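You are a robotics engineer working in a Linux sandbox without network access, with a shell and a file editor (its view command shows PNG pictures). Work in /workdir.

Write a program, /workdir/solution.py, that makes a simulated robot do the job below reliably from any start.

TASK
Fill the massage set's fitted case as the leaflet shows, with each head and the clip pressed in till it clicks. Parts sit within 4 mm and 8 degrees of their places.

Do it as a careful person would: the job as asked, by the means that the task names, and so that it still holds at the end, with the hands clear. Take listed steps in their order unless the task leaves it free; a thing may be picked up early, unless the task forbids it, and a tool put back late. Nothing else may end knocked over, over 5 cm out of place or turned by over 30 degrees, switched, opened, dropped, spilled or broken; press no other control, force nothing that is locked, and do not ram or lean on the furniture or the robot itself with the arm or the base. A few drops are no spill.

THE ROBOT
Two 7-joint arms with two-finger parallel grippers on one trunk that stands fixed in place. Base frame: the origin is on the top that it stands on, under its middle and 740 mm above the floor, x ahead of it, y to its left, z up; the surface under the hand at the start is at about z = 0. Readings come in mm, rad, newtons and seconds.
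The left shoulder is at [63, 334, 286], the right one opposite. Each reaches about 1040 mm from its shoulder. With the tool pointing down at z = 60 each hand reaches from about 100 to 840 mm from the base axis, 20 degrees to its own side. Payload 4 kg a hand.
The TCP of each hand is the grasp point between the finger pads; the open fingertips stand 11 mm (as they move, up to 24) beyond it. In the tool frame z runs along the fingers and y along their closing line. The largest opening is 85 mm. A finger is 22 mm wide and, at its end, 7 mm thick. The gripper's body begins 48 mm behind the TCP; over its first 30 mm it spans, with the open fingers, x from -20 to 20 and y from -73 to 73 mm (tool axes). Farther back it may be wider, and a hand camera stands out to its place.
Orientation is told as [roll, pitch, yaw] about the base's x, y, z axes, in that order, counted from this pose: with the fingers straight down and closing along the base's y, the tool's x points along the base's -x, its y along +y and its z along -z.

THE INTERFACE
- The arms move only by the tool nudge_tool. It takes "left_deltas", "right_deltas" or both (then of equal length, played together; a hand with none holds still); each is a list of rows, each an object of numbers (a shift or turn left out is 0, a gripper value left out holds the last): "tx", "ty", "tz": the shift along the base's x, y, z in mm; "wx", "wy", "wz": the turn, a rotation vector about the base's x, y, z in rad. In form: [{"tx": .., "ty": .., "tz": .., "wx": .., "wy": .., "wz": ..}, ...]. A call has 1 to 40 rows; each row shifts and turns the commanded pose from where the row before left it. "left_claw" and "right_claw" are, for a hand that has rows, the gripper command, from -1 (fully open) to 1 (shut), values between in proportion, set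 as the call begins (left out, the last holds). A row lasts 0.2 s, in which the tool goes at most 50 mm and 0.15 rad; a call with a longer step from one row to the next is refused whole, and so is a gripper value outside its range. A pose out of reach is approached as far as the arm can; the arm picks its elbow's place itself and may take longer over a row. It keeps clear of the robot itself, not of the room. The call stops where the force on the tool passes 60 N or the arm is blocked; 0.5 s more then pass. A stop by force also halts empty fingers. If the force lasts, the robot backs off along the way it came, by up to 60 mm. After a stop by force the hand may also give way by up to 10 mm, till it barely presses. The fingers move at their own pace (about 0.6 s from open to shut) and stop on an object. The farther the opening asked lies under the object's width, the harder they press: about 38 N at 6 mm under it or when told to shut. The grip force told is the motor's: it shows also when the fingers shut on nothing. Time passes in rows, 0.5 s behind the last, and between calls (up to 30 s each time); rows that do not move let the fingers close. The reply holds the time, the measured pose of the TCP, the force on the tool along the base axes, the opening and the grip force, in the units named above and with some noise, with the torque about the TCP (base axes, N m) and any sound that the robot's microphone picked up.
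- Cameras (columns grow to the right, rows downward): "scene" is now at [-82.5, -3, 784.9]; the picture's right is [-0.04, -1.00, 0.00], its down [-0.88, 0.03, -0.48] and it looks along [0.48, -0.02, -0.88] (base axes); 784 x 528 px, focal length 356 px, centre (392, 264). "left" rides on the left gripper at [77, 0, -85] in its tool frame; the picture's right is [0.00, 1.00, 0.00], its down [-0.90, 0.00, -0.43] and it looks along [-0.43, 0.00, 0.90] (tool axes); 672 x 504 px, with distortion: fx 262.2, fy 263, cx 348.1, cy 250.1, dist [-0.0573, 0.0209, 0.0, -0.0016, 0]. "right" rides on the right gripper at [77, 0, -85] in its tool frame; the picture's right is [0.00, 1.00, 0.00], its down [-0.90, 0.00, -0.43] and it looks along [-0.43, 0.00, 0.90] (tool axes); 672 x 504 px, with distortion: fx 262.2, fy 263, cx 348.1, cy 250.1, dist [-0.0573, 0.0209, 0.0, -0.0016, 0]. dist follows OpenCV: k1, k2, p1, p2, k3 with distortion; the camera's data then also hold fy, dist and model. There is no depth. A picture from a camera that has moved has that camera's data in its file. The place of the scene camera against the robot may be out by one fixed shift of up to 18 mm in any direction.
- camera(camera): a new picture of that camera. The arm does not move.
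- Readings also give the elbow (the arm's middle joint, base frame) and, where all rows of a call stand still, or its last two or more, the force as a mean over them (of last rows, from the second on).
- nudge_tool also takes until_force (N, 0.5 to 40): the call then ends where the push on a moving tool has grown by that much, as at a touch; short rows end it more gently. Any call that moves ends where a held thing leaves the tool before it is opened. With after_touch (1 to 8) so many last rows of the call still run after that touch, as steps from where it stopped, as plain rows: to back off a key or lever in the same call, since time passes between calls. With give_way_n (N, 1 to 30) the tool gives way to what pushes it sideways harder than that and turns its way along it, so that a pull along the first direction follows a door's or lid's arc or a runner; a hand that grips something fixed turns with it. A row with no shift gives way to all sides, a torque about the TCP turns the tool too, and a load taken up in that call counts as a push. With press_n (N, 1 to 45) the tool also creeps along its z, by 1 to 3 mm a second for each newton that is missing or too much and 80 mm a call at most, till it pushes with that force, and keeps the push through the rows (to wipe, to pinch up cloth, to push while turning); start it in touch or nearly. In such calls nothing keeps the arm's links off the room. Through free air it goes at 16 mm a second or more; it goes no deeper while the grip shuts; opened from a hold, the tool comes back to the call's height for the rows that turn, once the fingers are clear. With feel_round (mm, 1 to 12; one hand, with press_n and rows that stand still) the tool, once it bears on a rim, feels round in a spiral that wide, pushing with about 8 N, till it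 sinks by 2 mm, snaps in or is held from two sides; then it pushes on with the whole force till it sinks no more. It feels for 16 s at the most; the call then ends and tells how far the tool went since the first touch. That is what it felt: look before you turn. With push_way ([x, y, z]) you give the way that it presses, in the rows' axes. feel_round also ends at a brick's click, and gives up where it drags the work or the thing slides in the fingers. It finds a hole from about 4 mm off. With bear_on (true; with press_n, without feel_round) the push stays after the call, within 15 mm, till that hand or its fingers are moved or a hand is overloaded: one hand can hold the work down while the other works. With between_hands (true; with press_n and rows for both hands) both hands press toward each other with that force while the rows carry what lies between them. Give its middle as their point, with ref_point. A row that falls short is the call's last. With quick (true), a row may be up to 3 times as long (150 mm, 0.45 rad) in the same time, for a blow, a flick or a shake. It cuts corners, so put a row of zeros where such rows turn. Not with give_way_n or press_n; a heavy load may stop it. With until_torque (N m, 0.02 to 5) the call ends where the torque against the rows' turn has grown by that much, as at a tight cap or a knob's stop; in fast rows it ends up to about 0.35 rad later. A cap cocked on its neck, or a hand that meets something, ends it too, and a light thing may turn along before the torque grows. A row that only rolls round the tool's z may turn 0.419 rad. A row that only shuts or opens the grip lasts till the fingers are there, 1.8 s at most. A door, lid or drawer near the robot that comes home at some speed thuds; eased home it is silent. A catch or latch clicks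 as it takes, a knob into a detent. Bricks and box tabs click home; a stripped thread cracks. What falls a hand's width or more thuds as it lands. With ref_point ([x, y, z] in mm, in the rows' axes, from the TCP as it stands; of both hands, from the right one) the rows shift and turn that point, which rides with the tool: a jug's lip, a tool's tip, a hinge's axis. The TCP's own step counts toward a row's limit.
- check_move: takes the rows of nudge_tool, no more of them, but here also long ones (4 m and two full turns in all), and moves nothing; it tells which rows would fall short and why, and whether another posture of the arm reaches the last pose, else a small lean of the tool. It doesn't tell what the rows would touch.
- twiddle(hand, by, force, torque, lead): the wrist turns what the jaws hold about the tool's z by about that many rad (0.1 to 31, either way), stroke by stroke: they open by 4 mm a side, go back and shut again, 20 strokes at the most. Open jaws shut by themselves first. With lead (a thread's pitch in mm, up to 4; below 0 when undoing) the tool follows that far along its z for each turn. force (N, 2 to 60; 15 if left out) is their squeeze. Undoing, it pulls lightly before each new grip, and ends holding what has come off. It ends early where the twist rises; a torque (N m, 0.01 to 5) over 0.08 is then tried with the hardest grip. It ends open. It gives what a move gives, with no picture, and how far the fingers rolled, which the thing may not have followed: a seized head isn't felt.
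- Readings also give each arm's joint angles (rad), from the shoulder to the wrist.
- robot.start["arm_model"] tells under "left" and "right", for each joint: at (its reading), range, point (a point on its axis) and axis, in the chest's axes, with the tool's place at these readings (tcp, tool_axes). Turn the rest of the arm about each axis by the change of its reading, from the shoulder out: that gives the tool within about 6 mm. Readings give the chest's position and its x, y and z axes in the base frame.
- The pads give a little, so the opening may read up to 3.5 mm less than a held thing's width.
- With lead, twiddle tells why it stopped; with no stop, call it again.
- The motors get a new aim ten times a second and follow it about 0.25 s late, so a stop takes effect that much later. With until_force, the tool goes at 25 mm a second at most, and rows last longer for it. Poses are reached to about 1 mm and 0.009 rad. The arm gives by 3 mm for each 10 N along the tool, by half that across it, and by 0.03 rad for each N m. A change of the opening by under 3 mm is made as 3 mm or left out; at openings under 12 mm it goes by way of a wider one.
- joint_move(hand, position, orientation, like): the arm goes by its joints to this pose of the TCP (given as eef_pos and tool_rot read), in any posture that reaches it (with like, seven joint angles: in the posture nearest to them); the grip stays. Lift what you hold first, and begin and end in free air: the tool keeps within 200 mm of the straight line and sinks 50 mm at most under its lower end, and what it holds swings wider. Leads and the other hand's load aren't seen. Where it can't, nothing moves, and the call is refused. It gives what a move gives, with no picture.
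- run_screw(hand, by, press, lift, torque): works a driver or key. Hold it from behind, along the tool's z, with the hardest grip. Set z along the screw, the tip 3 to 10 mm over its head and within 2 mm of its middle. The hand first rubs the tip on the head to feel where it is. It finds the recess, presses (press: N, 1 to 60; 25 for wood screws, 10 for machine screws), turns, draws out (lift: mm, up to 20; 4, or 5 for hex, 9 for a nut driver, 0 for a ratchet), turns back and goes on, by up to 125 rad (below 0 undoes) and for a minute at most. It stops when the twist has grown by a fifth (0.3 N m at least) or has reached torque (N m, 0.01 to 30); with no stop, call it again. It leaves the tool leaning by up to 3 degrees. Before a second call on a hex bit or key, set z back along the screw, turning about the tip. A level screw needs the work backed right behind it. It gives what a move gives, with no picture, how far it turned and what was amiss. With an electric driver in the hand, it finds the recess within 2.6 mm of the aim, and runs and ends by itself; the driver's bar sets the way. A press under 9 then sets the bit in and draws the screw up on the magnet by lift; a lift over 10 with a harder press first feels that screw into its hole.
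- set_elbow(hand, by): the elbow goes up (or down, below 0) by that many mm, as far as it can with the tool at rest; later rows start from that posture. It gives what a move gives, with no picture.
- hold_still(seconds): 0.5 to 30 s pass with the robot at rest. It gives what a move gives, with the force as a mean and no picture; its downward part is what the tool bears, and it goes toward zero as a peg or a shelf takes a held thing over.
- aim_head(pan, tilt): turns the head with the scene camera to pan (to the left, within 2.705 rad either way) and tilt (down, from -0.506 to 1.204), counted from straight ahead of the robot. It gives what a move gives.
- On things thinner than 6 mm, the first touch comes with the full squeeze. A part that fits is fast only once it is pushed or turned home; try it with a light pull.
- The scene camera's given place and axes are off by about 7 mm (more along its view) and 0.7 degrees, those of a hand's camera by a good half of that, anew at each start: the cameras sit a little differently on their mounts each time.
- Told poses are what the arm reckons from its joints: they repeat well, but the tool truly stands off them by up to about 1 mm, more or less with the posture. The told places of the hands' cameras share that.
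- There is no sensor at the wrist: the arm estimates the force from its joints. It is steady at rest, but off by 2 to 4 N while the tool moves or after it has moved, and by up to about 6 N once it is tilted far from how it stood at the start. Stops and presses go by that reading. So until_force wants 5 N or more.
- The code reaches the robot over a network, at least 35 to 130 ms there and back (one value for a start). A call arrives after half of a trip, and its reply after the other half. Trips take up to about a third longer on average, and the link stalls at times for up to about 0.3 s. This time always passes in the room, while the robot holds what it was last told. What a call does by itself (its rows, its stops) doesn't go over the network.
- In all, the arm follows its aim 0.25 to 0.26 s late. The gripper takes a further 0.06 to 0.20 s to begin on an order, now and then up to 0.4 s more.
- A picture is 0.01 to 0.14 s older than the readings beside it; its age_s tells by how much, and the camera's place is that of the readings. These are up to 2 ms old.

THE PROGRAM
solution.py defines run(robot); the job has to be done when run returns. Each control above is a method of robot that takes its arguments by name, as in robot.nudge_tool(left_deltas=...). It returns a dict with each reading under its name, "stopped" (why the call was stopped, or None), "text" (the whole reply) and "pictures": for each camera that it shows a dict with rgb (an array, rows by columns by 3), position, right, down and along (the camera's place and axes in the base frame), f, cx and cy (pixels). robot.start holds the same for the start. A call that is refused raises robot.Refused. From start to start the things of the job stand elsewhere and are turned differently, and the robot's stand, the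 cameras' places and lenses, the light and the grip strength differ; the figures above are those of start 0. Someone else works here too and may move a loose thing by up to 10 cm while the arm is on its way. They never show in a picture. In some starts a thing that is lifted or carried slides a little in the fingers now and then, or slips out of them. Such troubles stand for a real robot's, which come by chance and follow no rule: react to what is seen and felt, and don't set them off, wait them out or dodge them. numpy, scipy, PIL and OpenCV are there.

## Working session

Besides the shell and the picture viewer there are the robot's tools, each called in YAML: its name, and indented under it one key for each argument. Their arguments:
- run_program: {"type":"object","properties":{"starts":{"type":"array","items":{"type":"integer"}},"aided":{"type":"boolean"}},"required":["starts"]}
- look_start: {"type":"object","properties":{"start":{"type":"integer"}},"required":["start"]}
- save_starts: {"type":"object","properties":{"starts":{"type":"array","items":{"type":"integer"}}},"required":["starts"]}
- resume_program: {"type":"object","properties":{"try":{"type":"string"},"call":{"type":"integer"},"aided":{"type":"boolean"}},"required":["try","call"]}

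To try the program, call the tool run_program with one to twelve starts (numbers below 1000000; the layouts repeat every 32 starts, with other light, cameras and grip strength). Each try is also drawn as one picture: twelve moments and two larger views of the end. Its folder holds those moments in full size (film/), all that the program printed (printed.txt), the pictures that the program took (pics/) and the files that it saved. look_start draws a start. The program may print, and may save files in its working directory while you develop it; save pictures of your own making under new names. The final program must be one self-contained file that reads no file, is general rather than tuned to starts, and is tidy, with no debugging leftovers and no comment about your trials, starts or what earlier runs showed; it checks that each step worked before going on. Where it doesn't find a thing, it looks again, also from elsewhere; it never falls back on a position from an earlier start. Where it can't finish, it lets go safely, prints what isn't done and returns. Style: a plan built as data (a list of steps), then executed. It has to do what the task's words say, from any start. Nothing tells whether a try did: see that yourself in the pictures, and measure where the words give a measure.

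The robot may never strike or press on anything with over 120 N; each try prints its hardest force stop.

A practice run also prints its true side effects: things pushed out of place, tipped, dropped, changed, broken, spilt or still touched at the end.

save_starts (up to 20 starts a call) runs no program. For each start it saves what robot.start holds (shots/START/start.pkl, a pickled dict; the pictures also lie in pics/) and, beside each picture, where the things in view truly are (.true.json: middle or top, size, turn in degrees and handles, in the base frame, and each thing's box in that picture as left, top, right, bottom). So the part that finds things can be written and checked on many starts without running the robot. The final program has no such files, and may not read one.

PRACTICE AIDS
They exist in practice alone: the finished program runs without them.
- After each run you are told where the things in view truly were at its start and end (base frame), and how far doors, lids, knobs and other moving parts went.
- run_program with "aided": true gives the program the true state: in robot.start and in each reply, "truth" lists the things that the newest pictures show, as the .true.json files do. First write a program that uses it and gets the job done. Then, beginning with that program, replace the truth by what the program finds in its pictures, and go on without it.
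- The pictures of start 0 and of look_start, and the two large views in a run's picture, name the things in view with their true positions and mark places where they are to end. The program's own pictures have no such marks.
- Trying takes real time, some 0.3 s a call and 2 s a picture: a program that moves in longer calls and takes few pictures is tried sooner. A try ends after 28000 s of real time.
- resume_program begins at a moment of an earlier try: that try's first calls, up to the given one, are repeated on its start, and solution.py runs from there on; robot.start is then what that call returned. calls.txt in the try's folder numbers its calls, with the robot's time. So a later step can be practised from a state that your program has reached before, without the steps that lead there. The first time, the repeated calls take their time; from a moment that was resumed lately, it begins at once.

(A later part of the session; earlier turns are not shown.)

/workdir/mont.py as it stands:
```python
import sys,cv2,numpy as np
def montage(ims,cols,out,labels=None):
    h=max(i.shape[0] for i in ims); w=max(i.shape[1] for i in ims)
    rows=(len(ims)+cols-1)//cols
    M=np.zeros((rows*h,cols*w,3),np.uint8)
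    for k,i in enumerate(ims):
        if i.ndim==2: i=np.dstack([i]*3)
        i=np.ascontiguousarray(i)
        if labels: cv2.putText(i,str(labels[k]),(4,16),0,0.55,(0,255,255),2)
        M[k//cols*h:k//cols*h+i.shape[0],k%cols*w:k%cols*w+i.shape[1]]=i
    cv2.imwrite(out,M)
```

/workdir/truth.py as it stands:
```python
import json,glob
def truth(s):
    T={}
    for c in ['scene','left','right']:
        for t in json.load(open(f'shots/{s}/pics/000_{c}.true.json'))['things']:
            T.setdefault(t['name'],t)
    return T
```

```bash
cd /workdir && cat src/6_cell.py src/7_ways.py
```

```text
# ---------------------------------------------------------------------------- moving about

TABLE = box((-300, 1200), (-1500, 1500), (-100, 0))
ROW_KEYS = ("tx", "ty", "tz", "wx", "wy", "wz")


def rows_between(A, B, step):
    """Equal rows that take the tool from pose A to pose B, each `step` mm long at the most."""
    change = np.r_[B[:3, 3] - A[:3, 3], Rotation.from_matrix(B[:3, :3] @ A[:3, :3].T).as_rotvec()]
    count = int(max(np.linalg.norm(change[:3]) / step, np.linalg.norm(change[3:]) / 0.1)) + 1
    return [dict(zip(ROW_KEYS, (change / count).tolist()))] * count


def tucked(joints):
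    """The posture with the same bearing and roll whose hand hangs high over the table."""
    return np.array([joints[0] + 0.7 * joints[2], 0.15, 0, 1.55, 0, 1.44, joints[6]])


class Cell:
    """The robot in its room: what is known to stand where, and moves that keep clear of it."""

    def __init__(self, robot):
        self.robot = robot
        self.arms = {side: Arm(side, robot.start) for side in ("left", "right")}
        self.fixes = {camera: np.eye(4) for camera in ("scene", *self.arms)}
        self.latest = {}  # the newest view of each camera
        self.case, self.poses = None, {}
        self.walls, self.leaflets = [], []
        self.failed = []  # strokes that went wrong, as (side, end)
        self.clutter = [box((-300, 1200), (-1500, 1500), (0, 90))]  # till the table has been looked over

    def other(self, arm):
        return self.arms["right" if arm.side == "left" else "left"]

    def parts(self, but=None):
        return [b.moved(T) for name, T in self.poses.items() if name != but for b in PARTS[name].boxes]

    def scenery(self):
        return self.walls + self.leaflets + [CASE_BOX.moved(self.case)]

    def solids(self, but=None):
        return [TABLE, *STAND, *self.scenery(), *self.clutter, *self.parts(but)]

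    def call(self, control, **arguments):
        try:
            reply = getattr(self.robot, control)(**arguments)
        except self.robot.Refused as refusal:
            raise Trouble(f"{control} was refused: {refusal}") from refusal
        if "left_eef_pos" in reply:
            for arm in self.arms.values():
                arm.read(reply)
        return reply

    def view(self, camera, picture):
        blockers = STAND + [b for arm in self.arms.values() for b in arm.boxes(arm.joints, arm.gap)]
        self.latest[camera] = View(picture, camera, self.fixes[camera], blockers)
        return self.latest[camera]

    def look(self, camera):
        return self.view(camera, self.call("camera", camera=camera)["pictures"][camera])

    def foresee(self, arm, tool):
        """The view that the arm's camera would have with the tool at that pose."""
        view = copy.copy(self.latest[arm.side])
        view.eye = tool @ arm.mount @ self.fixes[arm.side]
        view.blockers = STAND + [b.moved(tool) for b in hand_boxes(round(arm.gap))]
        return view

    def nudge(self, arm, rows, opening=None, **options):
        if opening is not None:
            options[f"{arm.side}_claw"] = float(np.clip(1 - 2 * opening / OPEN, -1, 1))
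        return self.call("nudge_tool", **{f"{arm.side}_deltas": rows}, **options)

    def set_fingers(self, arm, opening):
        """Opens or shuts the fingers and waits till they are there."""
        return self.nudge(arm, [{}] * 5, opening)

    def slide(self, arm, target, step=30, opening=None):
        """Moves the tool straight to the target through free air."""
        for _ in range(2):
            reply = self.nudge(arm, rows_between(arm.aim, target, step), opening)
            distance, angle = apart(arm.tool, target)
            arm.aim = target if distance < 1.5 and angle < 1 and not reply["stopped"] else arm.tool
            if reply["stopped"]:
                raise Trouble(f"the {arm.side} hand was stopped: {reply['stopped']}")
            if arm.aim is target:
                return
        if distance > 3 or angle > 2:
            raise Trouble(f"the {arm.side} hand fell short by {distance:.0f} mm and {angle:.0f} degrees")

    def feel(self, arm, target, force=8, step=5):
        """Moves the tool straight towards the target till it touches something."""
        reply = self.nudge(arm, rows_between(arm.aim, target, step), until_force=force)
        arm.aim = arm.tool if reply["stopped"] or apart(arm.tool, target)[0] > 1.5 else target
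        return reply

    def room(self, arm, joints, solids):
        """How far the whole arm with its load stays from the solids, for each row of joint angles."""
        return np.minimum(arm.room(joints, solids) - 5, hand_room(arm.forward(joints)[0], arm.gap, solids, arm.load))

    def path(self, arm, goal, solids):
        """Postures that lead to the goal, by straight moves of the joints that keep clear; or None."""
        ends = np.array([arm.joints, goal])
        least = self.room(arm, ends, solids) - 2
        stops = [*ends, *map(tucked, ends), tucked(ends.mean(0))]
        for joints, tool in zip(ends, arm.forward(ends)[0]):
            for way in (shift(z=90), shift(-60, 0, 180)):
                raised, there = arm.solve(way @ tool, joints[None])
                stops += list(raised[there])
        scatter = np.random.default_rng(len(stops)).uniform(-1, 1, (14, 7)) * (0.8, 0.4, 0.5, 0.4, 0.5, 0.4, 1)
        stops = np.vstack([stops, tucked(ends.mean(0)) + scatter])
        usable = np.r_[True, True, (arm.leeway(stops[2:]) > 0.1) & (self.room(arm, stops[2:], solids) > 20)]
        stops = stops[usable]

        def free(a, b):
            joints = np.linspace(a, b, int((np.abs(b - a) @ (24, 24, 16, 16, 12, 12, 5))) + 3)
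            line = arm.forward(joints)[0][:, :3, 3]
            way = unit(line[-1] - line[0])
            if (np.linalg.norm(np.cross(line - line[0], way), axis=1).max() > 170
                    or line[:, 2].min() < min(line[0, 2], line[-1, 2]) - 35):
                return False
            away = np.linalg.norm(line[:, None] - arm.forward(ends)[0][:, :3, 3], axis=2)
            return (self.room(arm, joints, solids) >= np.minimum((least + 0.08 * away).min(1), 18)).all()

        queue, settled = [(0.0, [0])], set()
        while queue:
            cost, trail = heapq.heappop(queue)
            if trail[-1] in settled or (len(trail) > 1 and not free(*stops[trail[-2:]])):
                continue
            if trail[-1] == 1:
                return stops[trail[1:]]
            settled.add(trail[-1])
            for k in set(range(len(stops))) - settled:
                heapq.heappush(queue, (cost + 1 + np.abs(stops[k] - stops[trail[-1]]).max(), trail + [k]))
        return None

    def follow(self, arm, postures):
        for joints, tool in zip(postures, arm.forward(postures)[0]):
            reply = self.call("joint_move", hand=arm.side, position=tool[:3, 3].tolist(), like=joints.tolist(),
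                              orientation=Rotation.from_matrix((tool @ DOWN)[:3, :3]).as_euler("xyz").tolist())
            arm.aim = arm.tool if reply["stopped"] else tool
            if reply["stopped"] or apart(arm.tool, tool)[0] > 10:
                raise Trouble(f"the {arm.side} arm did not get through: {reply['stopped']}")

    def park(self, arm, keep_free):
        """Takes the arm to a high place, away from the boxes."""
        solids = self.solids() + self.other(arm).boxes()
        places = np.array([tucked(arm.joints)] * 60)
        places[:, [0, 1, 6]] = list(product(-arm.sign * np.array([-0.3, 0, 0.3, 0.6, 1.0]), (0.15, -0.2),
                                            (arm.joints[6], -2.4, -1.2, 0, 1.2, 2.4)))
        places[:, 5] -= places[:, 1] - 0.15
        room = self.room(arm, places, keep_free)
        costs = np.abs(places - arm.joints) @ (1, 1, 0, 0, 0, 0, 1) + (40 - room) / 4
        for k in np.argsort(costs):
            if room[k] > 5 and self.room(arm, places[k:k + 1], solids)[0] > 20:
                postures = self.path(arm, places[k], solids)
                if postures is not None:
                    return self.follow(arm, postures)
        raise Trouble(f"the {arm.side} arm can't get out of the way")

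    def travel(self, arm, goal, beyond=(), meeting=False):
        """Takes the arm to a posture. The other arm first makes way for it and for the postures beyond."""
        other, solids = self.other(arm), self.solids()
        ends = np.array([goal, *beyond])
        postures = None
        if meeting or self.room(arm, ends, other.boxes()).min() > 25:
            postures = self.path(arm, goal, solids + other.boxes())
        if postures is None and not meeting:
            alone = self.path(arm, goal, solids)
            if alone is not None:
                trail = np.vstack([arm.joints, alone, ends])
                trail = np.vstack([np.linspace(a, b, 4) for a, b in zip(trail, trail[1:])])
                self.park(other, [b for joints in trail for b in arm.boxes(joints, arm.gap, arm.load)])
                postures = self.path(arm, goal, solids + other.boxes())
        if postures is None:
            raise Trouble(f"there is no free way for the {arm.side} arm")
        self.follow(arm, postures)

    def easiest(self, arm, tool, solids, room=15):
        """The most convenient posture for that pose of the tool as (cost, joints), or None."""
        postures = arm.postures(tool)
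        if not len(postures):
            return None
        free = arm.room(postures, solids)
        costs = (0.3 * np.abs(postures - arm.joints).max(1) + 0.8 * np.abs(postures[:, 2]) + (40 - free) / 15
                 + 4 * np.maximum(0.3 - arm.leeway(postures), 0) + 4 * np.maximum(0.4 - np.abs(postures[:, 5]), 0))
        k = np.argmin(costs + 100 * (free < room))
        return (costs[k], postures[k]) if free[k] >= room else None

    def vantages(self, arm, tools):
        """Those of the tool's poses that the arm can safely take, each as (cost, joints, tool)."""
        solids = self.solids()
        for tool in tools:
            if hand_room([tool], arm.gap, solids, arm.load)[0] > 30:
                found = self.easiest(arm, tool, solids, 25)
                if found:
                    yield (*found, tool)

    # ------------------------------------------------------------------------ getting to know the room

    def find_case_anew(self, views):
        """Finds the case in the views, or else with the head turned."""
        for k, pan in enumerate([None] * len(views) + [0, 0.4, -0.4]):
            if pan is not None:
                self.call("aim_head", pan=pan, tilt=1.1)
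            view = views[k] if pan is None else self.look("scene")
            found = find_case(view, self.parts() if self.poses else ())
            if found.good(0.6, 120):
                return levelled(found.pose), view
        raise Trouble("the case is not in sight")

    def take_bearings(self, views, margin):
        """Calibrates the cameras on the case, then finds the leaflets and the walls."""
        self.case, fixes = calibrate(self.case, views)
        self.fixes.update(fixes)
        self.leaflets = [Box(b.frame, b.half, margin) for b in map(LEAFLET_BOX.moved, find_leaflets(views))]
        back, left = find_walls(views, self.leaflets + [CASE_BOX.moved(self.case)])
        self.walls = [box((back - margin - 3, back + 900), (-1500, 1500), (0, 1500)),
                      box((-500, 1500), (left - margin - 3, left + 900), (0, 1500))]

    def circle_case(self, arm):
        """Views of the case from four sides."""
        views, middle = [], self.case[:3, 3]
        homeward = unit((arm.points[1] - middle) * (1, 1, 0))
        yaws = [0, 90, 180, 270]
        while yaws:
            options = []
            for yaw, aside in product(yaws, (0, 80, -80, 160, 240)):
                spot = middle + homeward * aside + (0, 0, 240 if yaw % 180 else 170)
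                for cost, joints, _ in self.vantages(arm, [pose(spot) @ turn("z", yaw) @ DOWN]):
                    options.append((cost + abs(aside) / 100, yaw, joints))
            if not options:
                break
            _, yaw, joints = min(options, key=lambda option: option[0])
            yaws.remove(yaw)
            self.travel(arm, joints)
            views.append(self.look(arm.side))
        return views

    def look_over(self, views, points, wanted, most):
        """Further views, each from where it adds most, till the points have been seen well enough."""
        others = self.leaflets + self.walls
        lack = wanted - sum(sight(view, points, others) for view in views) * np.ones(len(points))
        tools = [shift(x, y, 260) @ turn("z", yaw) @ turn("y", -lean) @ DOWN for x, y, yaw, lean in
                 product(range(140, 620, 110), range(-660, 700, 120), range(0, 360, 90), (0, 20))]
        tools = [T for T in tools if np.linalg.norm(points - T[:3, 3], axis=1).min() < 400]
        options = [(arm, joints, sight(self.foresee(arm, tool), points, others)) for arm in self.arms.values()
                   for _, joints, tool in self.vantages(arm, [T for T in tools if T[1, 3] * arm.sign > -100])]
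        more = []
        while options and len(more) < most:
            gains = [np.minimum(shown, np.maximum(lack, 0)) @ np.maximum(lack, 0)
                     / (6 + np.abs(joints - arm.joints).max()) for arm, joints, shown in options]
            if max(gains) < 0.001 * len(points):
                break
            arm, joints, _ = options.pop(int(np.argmax(gains)))
            try:
                self.travel(arm, joints)
            except Trouble:
                continue
            more.append(self.look(arm.side))
            lack -= sight(more[-1], points, others)
        return more

    def table_points(self):
        """Points all over the free table, as far as the hands reach."""
        points = np.array(list(product(range(30, 760, 30), range(-680, 800, 30), [15])), float)
        return points[clearance(points[:, None], 0, self.scenery() + STAND) > 15]

    def survey(self):
        views = [self.view(camera, picture) for camera, picture in self.robot.start["pictures"].items()]
        self.case, view = self.find_case_anew(sorted(views, key=lambda view: view.camera != "scene"))
        views += [view] * (view not in views)
        self.take_bearings(views, margin=12)
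        for arm in self.arms.values():
            views += self.circle_case(arm)
        self.take_bearings(views, margin=2)
        views += self.look_over(views, self.table_points(), wanted=2, most=8)
        views.append(self.look("scene"))
        self.take_bearings(views, margin=0)
        return views


# ---------------------------------------------------------------------------- ways to take and to put

UP = np.array([0.0, 0, 1])
DETOUR = 12  # the cost of laying a part down on its way


@dataclass
class Stroke:
    """A straight move of an arm from a free pose to one where it takes or leaves a load."""
    arm: Arm
    load: Load
    start: np.ndarray
    end: np.ndarray
    postures: np.ndarray  # at the start and at the end
    opening: float
    cost: float


def lowest(tool, gap):
    return carry(tool, hand_skin(round(gap)))[:, 2].min()


def hold(grip, T, way, flip=1, pitch=0, roll=0):
    """The tool's pose for a grip on a part at T, with the fingers pointing about that way."""
    across = flip * T[:3, :3] @ grip.across
    way = unit(way - (way @ across) * across)
    frame = pose(carry(T, grip.at), np.column_stack([np.cross(across, way), across, way]))
    return frame @ turn("x", roll) @ turn("y", pitch) @ shift(z=grip.depth - tip_reach(grip.width))


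def holds(name, T, level):
    """The ways to hold a part that lies at T, as (awkwardness, tool, load), the plainest first."""
    part, found = PARTS[name], []
    upright = T[2, 2] > 0.9
    for P, grip in product(part.alike(T) if upright else [T], part.top_grips if upright else part.side_grips):
        flips = (1,) if upright and part.turns != 1 else (1, -1)
        for flip, pitch, roll in product(flips, range(-45, 46, 15), range(-30, 31, 15) if grip.rolls else [0]):
            tool = hold(grip, P, -UP, flip, pitch, roll)
            back = max(level + 2 - min(lowest(tool, grip.width), lowest(tool, grip.width + 14)), 0) / -tool[2, 2]
            if abs(P[2, :3] @ grip.across) < 0.4 and back < grip.depth - 1.5:
                tool = tool @ shift(z=-back)
                awkwardness = grip.cost + abs(pitch) / 10 + abs(roll) / 6
                found.append((awkwardness, tool, Load(name, inverse(tool) @ P, grip.width)))
    return sorted(found, key=lambda option: option[0])


def second_holds(load):
    """The holds from above that the other hand can take on a held part, as (cost, its tool, its load).

    The other tool's pose is given in the frame of the first one.
    """
    part, found = PARTS[load.name], []
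    giver = hand_boxes(round(load.width + 10))
    for P, grip in product(part.alike(load.pose), part.top_grips):
        tool = hold(grip, P, -P[:3, 2])
        room = hand_room([tool @ shift(z=-back) for back in (0, 20, 40)], grip.width + 14, giver).min()
        if room > 2 and 50 < angle_between(tool[:3, 2], UP) < 150:
            crossed = grip.cost + 2 * abs(tool[1, 1])
            found.append((max(8 - room, 0) / 2 + crossed, tool, Load(load.name, inverse(tool) @ P, grip.width)))
    return sorted(found, key=lambda option: option[0])


class Planner(Cell):
    """Works out how a part gets from where it lies into its place."""

    def stroke(self, arm, end, load, backs, solids, spares=(20, 13, 8)):
        """A clear stroke to the pose `end`, from the first of the offsets `backs` that allows one."""
        spares = [spare for spare in spares if load.width + spare <= OPEN]
        for back, spare in product(backs, spares):
            tools = [pose(share * back) @ end for share in (0, 0.12, 0.25, 0.5, 0.75, 1)]
            room = hand_room(tools, load.width + spare, solids).min()
            if room < (5 if spare > spares[-1] else 2):
                continue
            found = self.easiest(arm, end, solids + [TABLE], 8)
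            if found is None:
                return None
            joints, there = arm.solve(tools[-1], found[1][None])
            if there[0] and arm.leeway(joints[0]) > 0.06 and arm.room(joints, solids)[0] > 8:
                cost = found[0] + max(12 - room, 0) / 4 + (spares[0] - spare) / 10
                cost += 4 * max(0.3 - arm.leeway(joints[0]), 0) + (back is not backs[0])
                return Stroke(arm, load, tools[-1], end, np.array([joints[0], found[1]]), load.width + spare, cost)
        return None

    def beside(self, name, level):
        """The solids that a hand has to keep clear of over a surface at that level."""
        return [*STAND, *self.walls, *self.leaflets, *self.clutter, *self.parts(but=name),
                *([] if level else [CASE_BOX.moved(self.case)])]

    def way_down(self, arm, load, T, level):
        """The stroke that takes or leaves the load at pose T, on a surface at that level; or None."""
        end = T @ inverse(load.pose)
        if lowest(end, load.width) < level + 1 or end[2, 2] > -0.55:
            return None
        up = unit(UP - end[2, 1] * end[:3, 1])
        return self.stroke(arm, end, load, [100 * up, -100 * end[:3, 2], 60 * up], self.beside(load.name, level))

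    def way_in(self, arm, load):
        """The stroke that puts the load in its place; or None."""
        part = PARTS[load.name]
        strokes = []
        for T in part.alike(self.case @ part.place):
            end = T @ inverse(load.pose)
            if lowest(end, load.width) > FOAM_TOP + 0.5 and end[2, 2] < -0.8:
                strokes.append(self.stroke(arm, end, load, [95 * UP], self.beside(load.name, FOAM_TOP), (12, 8)))
        return min(filter(None, strokes), key=lambda stroke: stroke.cost, default=None)

    def onward(self, arm, load):
        """The cost of getting a held part into its place without laying it down; inf if it can't be done."""
        stroke = self.way_in(arm, load)
        if stroke:
            return stroke.cost
        for cost, _, second in second_holds(load)[:1]:
            stroke = self.way_in(self.other(arm), second)
            if stroke:
                return cost + stroke.cost
        return np.inf

    def way_to_take(self, name, T, most=np.inf):
        """The best stroke for taking the part from T, of a cost below `most`; or None.

        One that needs the part laid down again on the way counts as costly.
        """
        level = FOAM_TOP * (carry(T, PARTS[name].cloud)[:, 2].min() > FOAM_TOP / 2)
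        own = [b.moved(T) for b in PARTS[name].boxes]
        best = None
        for awkwardness, tool, load in holds(name, T, level):
            if awkwardness >= most:
                break
            if hand_room([tool], min(load.width + 20, OPEN), own)[0] < 1:
                continue
            for arm in self.arms.values():
                stroke = self.way_down(arm, load, tool @ load.pose, level)
                if stroke and awkwardness + stroke.cost < most and not self.has_failed(stroke):
                    stroke.cost += awkwardness + min(self.onward(arm, load), DETOUR)
                    if stroke.cost < most:
                        best, most = stroke, stroke.cost
        return best

    def has_failed(self, stroke):
        return any(side == stroke.arm.side and np.less(apart(end, stroke.end), (12, 10)).all()
                   for side, end in self.failed)

    def way_across(self, giver, load):
        """The strokes of both arms for passing the load to the other hand in the air; or None."""
        taker, solids = self.other(giver), self.solids(but=load.name)
        best, most = None, np.inf
        for cost, tool, second in second_holds(load)[:4]:
            if not self.way_in(taker, second):
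                continue
            middle = carry(load.pose, PARTS[load.name].middle)
            down, over = unit(UP + tool[:3, 2]), unit(UP - tool[:3, 2]) * taker.sign
            meeting = pose(middle, np.column_stack([np.cross(over, -down), over, -down]))
            for x, y, z, yaw in product((370, 310, 430), (0, 90, -90), (160, 220), (0, 25, -25)):
                detour = cost + abs(x - 370) / 100 + abs(y) / 150 + (z - 160) / 50 + abs(yaw) / 40
                end = shift(x, y, z) @ turn("z", yaw) @ inverse(meeting)
                if detour + 0.5 >= most or hand_room([end], load.width + 22, solids, load)[0] < 25:
                    continue
                giving = self.stroke(giver, end, load, [-55 * end[:3, 2]], solids, (22,))
                taking = giving and self.stroke(taker, end @ tool, second, [-60 * (end @ tool)[:3, 2]], solids, (14,))
                if (taking and detour + giving.cost + taking.cost < most and not self.has_failed(taking)
                        and taker.room(taking.postures, giver.boxes(giving.postures[1], load.width)).min() > 15):
                    best, most = (giving, taking), detour + giving.cost + taking.cost
        return best

    def way_to_set_down(self, arm, load, useful=True):
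        """The stroke that lays the load on a free spot; if `useful`, one from which it gets on directly."""
        part, solids = PARTS[load.name], self.beside(load.name, 0)
        spots = np.array(list(product(range(120, 620, 25), range(-560, 600, 25), [20])), float)
        room = clearance(spots[:, None], part.size - 10, solids)
        costs = np.hypot(spots[:, 0] - 300, spots[:, 1]) / 150 + (40 - room) / 8 + 100 * (room < 15)
        for _ in range(25):
            spot = spots[costs.argmin()]
            if costs.min() > 100:
                break
            costs[np.linalg.norm(spots - spot, axis=1) < 60] = np.inf
            options = []
            for rest, yaw in product(part.rests, range(0, 360, 30)):
                T = part.resting(spot, yaw, rest)
                stroke = self.way_down(arm, load, T, 0)
                if stroke and clearance(carry(T, part.skin), 0, solids) > 15 and not self.has_failed(stroke):
                    options.append((stroke, T))
            for stroke, T in sorted(options, key=lambda option: option[0].cost)[:5]:
                if not useful or self.way_to_take(load.name, T, most=DETOUR):
                    return stroke
        return None
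```

```bash
cd /workdir && cat src/8_job.py dev.py build.sh; cat lib.py
```

```text
# ---------------------------------------------------------------------------- the job

IN_THE_HAND = np.array([1.5, 1.5, 0.8, 2, 3, 2])  # how far a held part may be off, in the tool's axes
SLIPPED = np.array([8, 2, 8, 3, 25, 4])
SEEN_CLOSE = np.array([5, 5, 0.7, 0.15, 0.15, 2])  # how far the case may be off, as one camera sees it
PRESS_FORCE = 38


class Job(Planner):
    def __init__(self, robot):
        super().__init__(robot)
        self.done = []

    # ------------------------------------------------------------------------ seeing

    def take_stock(self):
        views = self.survey()
        search = Search(views, self.scenery())
        for name in sorted(PARTS, key=lambda name: -PARTS[name].size):
            found = search.find(PARTS[name])
            if found is not None:
                self.poses[name] = found
                if DARK in PARTS[name].colours:
                    search = Search(views, self.scenery() + self.parts())
        self.clutter = Search(views, self.scenery() + self.parts()).clutter()

    def refit(self, name, view):
        """The part's pose if the view shows it about where it is thought to lie; or None."""
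        found = fit_part(PARTS[name], self.poses[name], [view], self.parts(but=name), reaches=(9, 7, 5, 3, 2, 2))
        return found.pose if found.good() else None

    def find_again(self, name, views):
        """Looks for a part that isn't where it was: in the views, then from elsewhere."""
        part, last = PARTS[name], self.poses.pop(name, None)
        near = None if last is None else carry(last, part.middle)
        views = views + [self.look("scene")]
        for reach in (None, 130, 2000, 2000):
            if reach and (near is not None or reach > 1000):
                points = self.table_points()
                if reach < 1000:
                    points = points[np.linalg.norm(points - near, axis=1) < reach]
                views += self.look_over(views[-1:], points, wanted=2, most=2 if reach < 1000 else 5)
                views.append(self.look("scene"))
            known = self.walls + self.leaflets + self.parts()
            for level, others in ((0, known + [CASE_BOX.moved(self.case)]), (FOAM_TOP, known)):
                found = Search(views, others).find(part, level, near if (reach or 0) < 1000 else None)
                if found is not None:
                    self.poses[name] = found
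                    return
        raise Trouble(f"the {name} is not in sight")

    def case_in(self, view, arm):
        """The case's pose as this view shows it. If it has been moved, all in it has moved along."""
        others = self.parts() + (arm.load.boxes(arm.tool) if arm.load else [])
        found = fit_case(self.case, [view], others, slack=SEEN_CLOSE)
        if found.good(0.6, 30) and apart(found.pose, self.case)[0] < 4:
            return found.pose
        before, self.case = self.case, self.find_case_anew([self.look("scene"), view])[0]
        for name in self.done:
            self.poses[name] = self.case @ inverse(before) @ self.poses[name]
        raise Trouble("the case is not where it was")

    def check_load(self, arm, views=()):
        """Makes sure that the load is still held, and measures in the views how it sits in the hand."""
        load, part = arm.load, PARTS[arm.load.name]
        if arm.gap < load.width / 2:
            self.poses[load.name], arm.load = arm.tool @ load.pose, None
            self.lost = load.name
            raise Trouble(f"the {load.name} slipped out of the fingers")
        if not views:
            return
        T, frame = arm.tool @ load.pose, arm.tool @ shift(z=10)
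        found = fit_part(part, T, views, slack=IN_THE_HAND, frame=frame)
        if not found.good(0.75):
            for pitch, z in product((0, -15, 15, -30, 30), (0, 6)):
                guess = frame @ shift(z=z) @ turn("y", pitch) @ inverse(frame) @ T
                other = fit_part(part, guess, views, reaches=(14, 10, 7, 5, 3, 2, 2), slack=SLIPPED, frame=frame)
                found = other if other.share > found.share + 0.08 else found
        if not found.good(0.45):
            raise Trouble(f"the {load.name} can't be made out in the hand")
        load.pose = inverse(arm.tool) @ found.pose

    # ------------------------------------------------------------------------ handling

    def go_to_start(self, stroke):
        if not stroke.arm.load and abs(stroke.arm.gap - stroke.opening) > 3:
            self.set_fingers(stroke.arm, stroke.opening)
        self.travel(stroke.arm, stroke.postures[0], stroke.postures[1:])

    def check_reach(self, stroke, target):
        rows = rows_between(stroke.arm.aim, target, 25)
        if "fall short" in self.call("check_move", **{f"{stroke.arm.side}_deltas": rows})["text"]:
            self.failed.append((stroke.arm.side, stroke.end))
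            raise Trouble(f"the {stroke.arm.side} hand can't reach the {stroke.load.name} that way")

    def grip(self, arm, load):
        self.set_fingers(arm, 0)
        if not load.width - 5 < arm.gap < load.width + 3:
            gap = arm.gap
            self.set_fingers(arm, min(load.width + 20, OPEN))
            raise Trouble(f"the fingers shut to {gap:.0f} mm on the {load.name}")
        arm.load = copy.copy(load)

    def let_go(self, arm, opening):
        self.set_fingers(arm, opening)
        self.poses[arm.load.name], arm.load = arm.tool @ arm.load.pose, None

    def pick(self, name):
        stroke = self.way_to_take(name, self.poses[name])
        if stroke is None:
            raise Trouble(f"neither hand can get at the {name}")
        arm, planned, offset = stroke.arm, self.poses[name], inverse(self.poses[name]) @ stroke.end
        self.go_to_start(stroke)
        view = self.look(arm.side)
        seen = self.refit(name, view)
        if seen is None:
            return self.find_again(name, [view])
        self.poses[name] = seen
        if np.greater(apart(seen @ offset, stroke.end), (5, 6)).any():
            return
        end = shift(z=stroke.end[2, 3] - (seen @ offset)[2, 3]) @ seen @ offset
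        self.check_reach(stroke, end)
        self.way_out[arm.side] = stroke.start
        self.feel(arm, end)
        view = self.look(arm.side)
        seen = self.refit(name, view)
        if seen is None or apart(seen @ offset, end)[0] > 4:
            self.withdraw(arm)
            return self.find_again(name, [self.look(arm.side)])
        if apart(arm.tool, end)[0] > 3:
            self.failed.append((arm.side, stroke.end))
            raise Trouble(f"the {arm.side} hand met something on its way to the {name}")
        self.grip(arm, stroke.load)
        arm.load.pose = inverse(arm.tool) @ seen @ inverse(planned) @ stroke.end @ stroke.load.pose
        del self.poses[name]
        self.withdraw(arm)
        self.check_load(arm)

    def withdraw(self, arm):
        """Takes the hand back to the free pose from which it went in."""
        start = self.way_out.pop(arm.side, None)
        if start is not None:
            way = start[:3, 3] - arm.tool[:3, 3]
            self.slide(arm, pose(way / 4) @ arm.aim, step=8)
            self.slide(arm, pose(way * 3 / 4) @ arm.aim)

    def hand_over(self, giving, taking):
        giver, taker, name = giving.arm, taking.arm, giving.load.name
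        offset = inverse(giving.end @ giver.load.pose) @ taking.end
        if abs(taker.gap - taking.opening) > 3:
            self.set_fingers(taker, taking.opening)
        self.travel(giver, giving.postures[1])
        self.check_load(giver)
        self.travel(taker, taking.postures[0], meeting=True)
        self.check_load(giver, [self.look(taker.side), self.look(giver.side)])
        end = giver.tool @ giver.load.pose @ offset
        if np.greater(apart(end, taking.end), (8, 8)).any():
            return
        self.check_reach(taking, end)
        self.way_out[taker.side] = end @ shift(z=-60)
        self.slide(taker, end @ shift(z=-40))
        self.feel(taker, end)
        if apart(taker.tool, end)[0] > 3:
            self.failed.append((taker.side, taking.end))
            raise Trouble(f"the {taker.side} hand met something on its way to the {name}")
        self.check_load(giver)
        self.grip(taker, taking.load)
        del self.way_out[taker.side]
        self.let_go(giver, giving.opening)
        del self.poses[name]
        self.slide(giver, giver.aim @ shift(z=-55), step=15)
        self.check_load(taker, [self.look(taker.side), self.look(giver.side)])

    def set_down(self, stroke):
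        arm = stroke.arm
        self.go_to_start(stroke)
        self.check_load(arm, [self.look(arm.side)])
        end = stroke.end @ stroke.load.pose @ inverse(arm.load.pose)
        self.check_reach(stroke, end)
        self.way_out[arm.side] = stroke.start
        self.feel(arm, shift(z=-5) @ end, force=6)
        self.let_go(arm, stroke.opening)
        self.withdraw(arm)

    def put_in(self, action, stroke):
        arm, name = stroke.arm, stroke.load.name
        place = inverse(self.case) @ stroke.end @ stroke.load.pose
        above = shift(z=FOAM_TOP + 4 - place[2, 3])
        self.go_to_start(stroke)
        self.way_out[arm.side] = stroke.start
        for k in range(5):
            view = self.look(arm.side)
            self.check_load(arm, [view])
            end = self.case_in(view, arm) @ place @ inverse(arm.load.pose)
            distance, angle = apart(above @ end @ arm.load.pose, arm.tool @ arm.load.pose)
            if np.greater(apart(end, stroke.end), (8, 8)).any():
                return self.withdraw(arm)
            if k == 0:
                self.check_reach(stroke, end)
                self.slide(arm, shift(z=stroke.start[2, 3] - end[2, 3] - 10) @ end)
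                self.feel(arm, above @ end)
            elif distance > 0.4 or angle > 0.4:
                self.slide(arm, above @ end @ inverse(arm.tool) @ arm.aim)
            if k and distance < 1 and angle < 0.7:
                break
        self.feel(arm, shift(z=-12) @ inverse(above) @ arm.aim, force=10)
        if action == "press":
            self.feel(arm, shift(z=-35) @ arm.aim, force=PRESS_FORCE - 10, step=2)
        self.let_go(arm, stroke.opening)
        self.withdraw(arm)
        self.poses[name] = self.case @ place
        self.look(arm.side)
        self.done.append(name)

    # ------------------------------------------------------------------------ the steps

    def advance(self, action, name):
        """Takes the part one move nearer to its place."""
        arm = next((arm for arm in self.arms.values() if arm.load), None)
        if arm is None and (name not in self.poses or self.lost == name):
            self.lost = None
            self.find_again(name, [])
        elif arm is None:
            self.pick(name)
        elif stroke := self.way_in(arm, arm.load):
            self.put_in(action, stroke)
        elif strokes := self.way_across(arm, arm.load):
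            self.hand_over(*strokes)
        elif stroke := self.way_to_set_down(arm, arm.load):
            self.set_down(stroke)
        else:
            raise Trouble(f"there is no way on for the {name}")

    def carry_out(self, action, name):
        for _ in range(12):
            try:
                self.advance(action, name)
            except Trouble as trouble:
                print(f"{name}: {trouble}")
                for arm in self.arms.values():
                    self.withdraw(arm)
            if name in self.done:
                return
        raise Trouble(f"the {name} did not go in")


def run(robot):
    job = Job(robot)
    job.way_out, job.lost = {}, None
    job.take_stock()
    for action, name in PLAN:
        job.carry_out(action, name)

# ======================================================================== practice wrapper
import pickle as _pickle, time as _time, traceback as _tb
np.set_printoptions(precision=2, suppress=True, linewidth=220)
class _Spy:
    def __init__(s, robot):
        s.r, s.Refused, s.start, s.log, s.n, s.truth, s.clock = robot, robot.Refused, robot.start, [], 0, {}, 0
        s.keep('start', {}, robot.start)
    def keep(s, name, kw, rep):
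        r = dict(rep)
        if 'pictures' in r: r['pictures'] = {c: {k: v for k, v in p.items() if k != 'rgb'} for c, p in r['pictures'].items()}
        s.log.append((s.n, name, kw, r)); s.clock = rep.get('clock', s.clock)
        for t in rep.get('truth', None) or []: s.truth[t['name']] = t
    def __getattr__(s, name):
        def f(**kw):
            s.n += 1
            try: rep = getattr(s.r, name)(**kw)
            except s.Refused as e:
                s.log.append((s.n, name, kw, {'refused': str(e)})); print('   REFUSED', s.n, name, e); raise
            s.keep(name, kw, rep)
            ex = [l for l in rep['text'].split('\n') if not l.startswith(('left_', 'right_', 'clock', 'chest', 'head pan', 'truth'))]
            if ex and name not in ('camera', 'check_move'): print('   TEXT', s.n, name, ex)
            return rep
        return f
_run = run
def run(robot):
    global SPY
    SPY = _Spy(robot); t0 = _time.time()
    try: _run(SPY)
    except Exception: print(_tb.format_exc())
    finally:
        _pickle.dump(SPY.log, open('log.pkl', 'wb'))
        print('calls', SPY.n, 'clock', SPY.clock, 'real', round(_time.time() - t0), 'cpu', round(_time.process_time()))
_KEY = dict(gun='display massage gun', battery='battery pack', charger='charger', bottle='oil bottle', clip='holding clip')
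def _tru(n): return SPY.truth.get(_KEY.get(n, n + ' head'))
def _say(*a): print(f'[{SPY.n} {SPY.clock:.0f}s]', *a)
def _wrap(cls, name, before=None, after=None):
    f = getattr(cls, name)
    def g(self, *a, **k):
        b = before(self, *a, **k) if before else None
        r = f(self, *a, **k)
        if after: after(self, r, b, *a, **k)
        return r
    setattr(cls, name, g)
def _err(n, T):
    t = _tru(n); return None if not t else (carry(T, PARTS[n].middle) - t['centre']).round(1)
def _tw(T): return untwist(T) * [1, 1, 1, 57.3, 57.3, 57.3]
def _lean(T): return round(angle_between(T[:3, 2], -UP))
if 'Job' in globals():
    _wrap(Job, 'take_stock', after=lambda s, r, b: _say('stock', {n: (None if n not in s.poses or _err(n, s.poses[n]) is None else round(float(np.linalg.norm(_err(n, s.poses[n]))))) for n in PARTS}, 'clutter', len(s.clutter)))
    _wrap(Job, 'carry_out', before=lambda s, a, n: _say('=====', n))
    _wrap(Job, 'go_to_start', before=lambda s, k: _say('stroke', k.arm.side, k.load.name, 'at', k.end[:3, 3].round(), 'lean', _lean(k.end), 'w', k.load.width, 'cost', round(k.cost, 1)))
    _wrap(Job, 'hand_over', before=lambda s, g, t: _say('handover', g.end[:3, 3].round(), _tw(inverse(g.end) @ t.end).round()))
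    _wrap(Job, 'find_again', before=lambda s, n, v: _say('FIND AGAIN', n), after=lambda s, r, b, n, v: _say(' found', _err(n, s.poses[n])))
    _wrap(Job, 'park', before=lambda s, a, k: _say('park', a.side))
    _wrap(Job, 'feel', after=lambda s, r, b, a, T, **k: _say(' feel', a.side, 'miss', a.tool[:3, 3] - T[:3, 3], 'F', a.force, 'gap', a.gap, r['stopped'], a.load and ('bottom', (a.tool @ a.load.pose)[2, 3].round(1))))
    _wrap(Job, 'check_load', before=lambda s, a, v=(): a.load.pose, after=lambda s, r, b, a, v=(): v and _say(' load', len(v), _tw(shift(z=-10) @ a.load.pose @ inverse(b) @ shift(z=10)), 'err', _err(a.load.name, a.tool @ a.load.pose), 'gap', a.gap))
    _wrap(Job, 'case_in', after=lambda s, r, b, v, a: _say(' case', _tw(inverse(s.case) @ r)))
    _wrap(Job, 'put_in', after=lambda s, r, b, a, k: _say(' put err', _err(k.load.name, s.case @ PARTS[k.load.name].place), _tru(k.load.name) and _tru(k.load.name)['tilt']))
    _fit_part = fit_part
    def fit_part(part, T, views, *a, **k):
        r = _fit_part(part, T, views, *a, **k)
        if 'reaches' in k or 'frame' in k: _say('  fit', round(r.share, 2), r.count, np.round(apart(T, r.pose), 1))
        return r
#!/bin/bash
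# build.sh [final | extra files]
cd /workdir
if [ "$1" = final ]; then cat src/[0-9]*.py > solution.py; else cat src/[0-9]*.py "$@" dev.py > solution.py; fi
python -m py_compile solution.py && wc -l solution.py
import glob,pickle,time,sys
exec(compile(''.join(open(f).read() for f in sorted(glob.glob('/workdir/src/[0-9]*.py'))),'solution','exec'))
from mont import montage
from truth import truth
np.set_printoptions(precision=2,suppress=True,linewidth=200)
OFF=dict(ball=180,flat=180,bullet=180,cushion=180,dome=180,fork=270,wedge=270,clip=270,gun=0,battery=0,charger=0,bottle=0)
def tname(T,n): 
    r=[t for k,t in T.items() if n in k.split()]; return r[0] if r else None
def start(s): return pickle.load(open(f'/workdir/shots/{s}/start.pkl','rb'))
def show(v): return np.clip(v.rgb[...,::-1]**.7*160,0,255).astype(np.uint8).copy()
def overlay(part,T,v,z=4,size=400,others=()):
    e=part_edges(part,T,v,2.5,others); c=v.project(carry(T,part.middle)); z=min(z,size/2.3/part.size/v.scale(carry(T,part.middle)))
    M=np.array([[z,0,size/2-c[0]*z],[0,z,size/2-c[1]*z]]); im=cv2.warpAffine(show(v),M,(size,size),flags=cv2.INTER_CUBIC)
    for q,m in zip(v.project(e.points),e.matched()): cv2.circle(im,tuple(np.round(M@[*q,1]).astype(int)),1,(255,255,255) if m else (255,0,255),-1)
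    return im
def start_views(s):
    st=start(s); arms=[Arm(h,st) for h in('left','right')]; B=STAND+[b for a in arms for b in a.boxes()]
    return [View(st['pictures'][c],c,np.eye(4),B) for c in('scene','left','right')]
def yawof(T): return np.degrees(np.arctan2(T[1,0],T[0,0]))
import cv2 as _cv
class Replay:
    """Feeds a logged run back to the program."""
    class Refused(Exception): pass
    def __init__(s,folder):
        s.f=glob.glob(f'/workdir/runs/{folder}*')[0]; s.log=pickle.load(open(s.f+'/log.pkl','rb')); s.i=0; fs=sorted((f for f in glob.glob(s.f+'/pics/*.png') if '/000_' not in f),key=lambda f:int(f.split('/')[-1].split('_')[0])); s.files=dict(zip([n for n,a,k,r in s.log if a=='camera'][::-1],fs[::-1])); s.start=s.get(0); s.truth={}; s.n=0
    def get(s,i):
        n,name,kw,r=s.log[i]; r=dict(r)
        if 'refused' in r: raise s.Refused(r['refused'])
        if 'pictures' in r: r['pictures']={c:dict(p,rgb=_cv.imread(s.files[n] if n else f'{s.f}/pics/000_{c}.png')[...,::-1]) for c,p in r['pictures'].items()}
        return r
    def __getattr__(s,name):
        def f(**kw):
            s.i+=1; s.n=s.i
            if s.i>=len(s.log) or s.log[s.i][1]!=name: raise SystemExit(f'replay differs at {s.i}: {name}')
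            return s.get(s.i)
        return f
def logged_views(folder,upto=10**9):
    """A Cell and all views of a run (uncalibrated), with the last truth seen for each thing."""
    R=Replay(folder); c=Cell(R); V=[]; T={}
    for i,(n,name,kw,r) in enumerate(R.log):
        if n>upto: break
        if 'refused' in r: continue
        r=R.get(i)
        if 'left_eef_pos' in r:
            for a in c.arms.values(): a.read(r)
        for t in r.get('truth') or []: T[t['name']]=t
        for cam,p in r.get('pictures',{}).items(): V.append(c.view(cam,p)); V[-1].n=n
    return c,V,T
```

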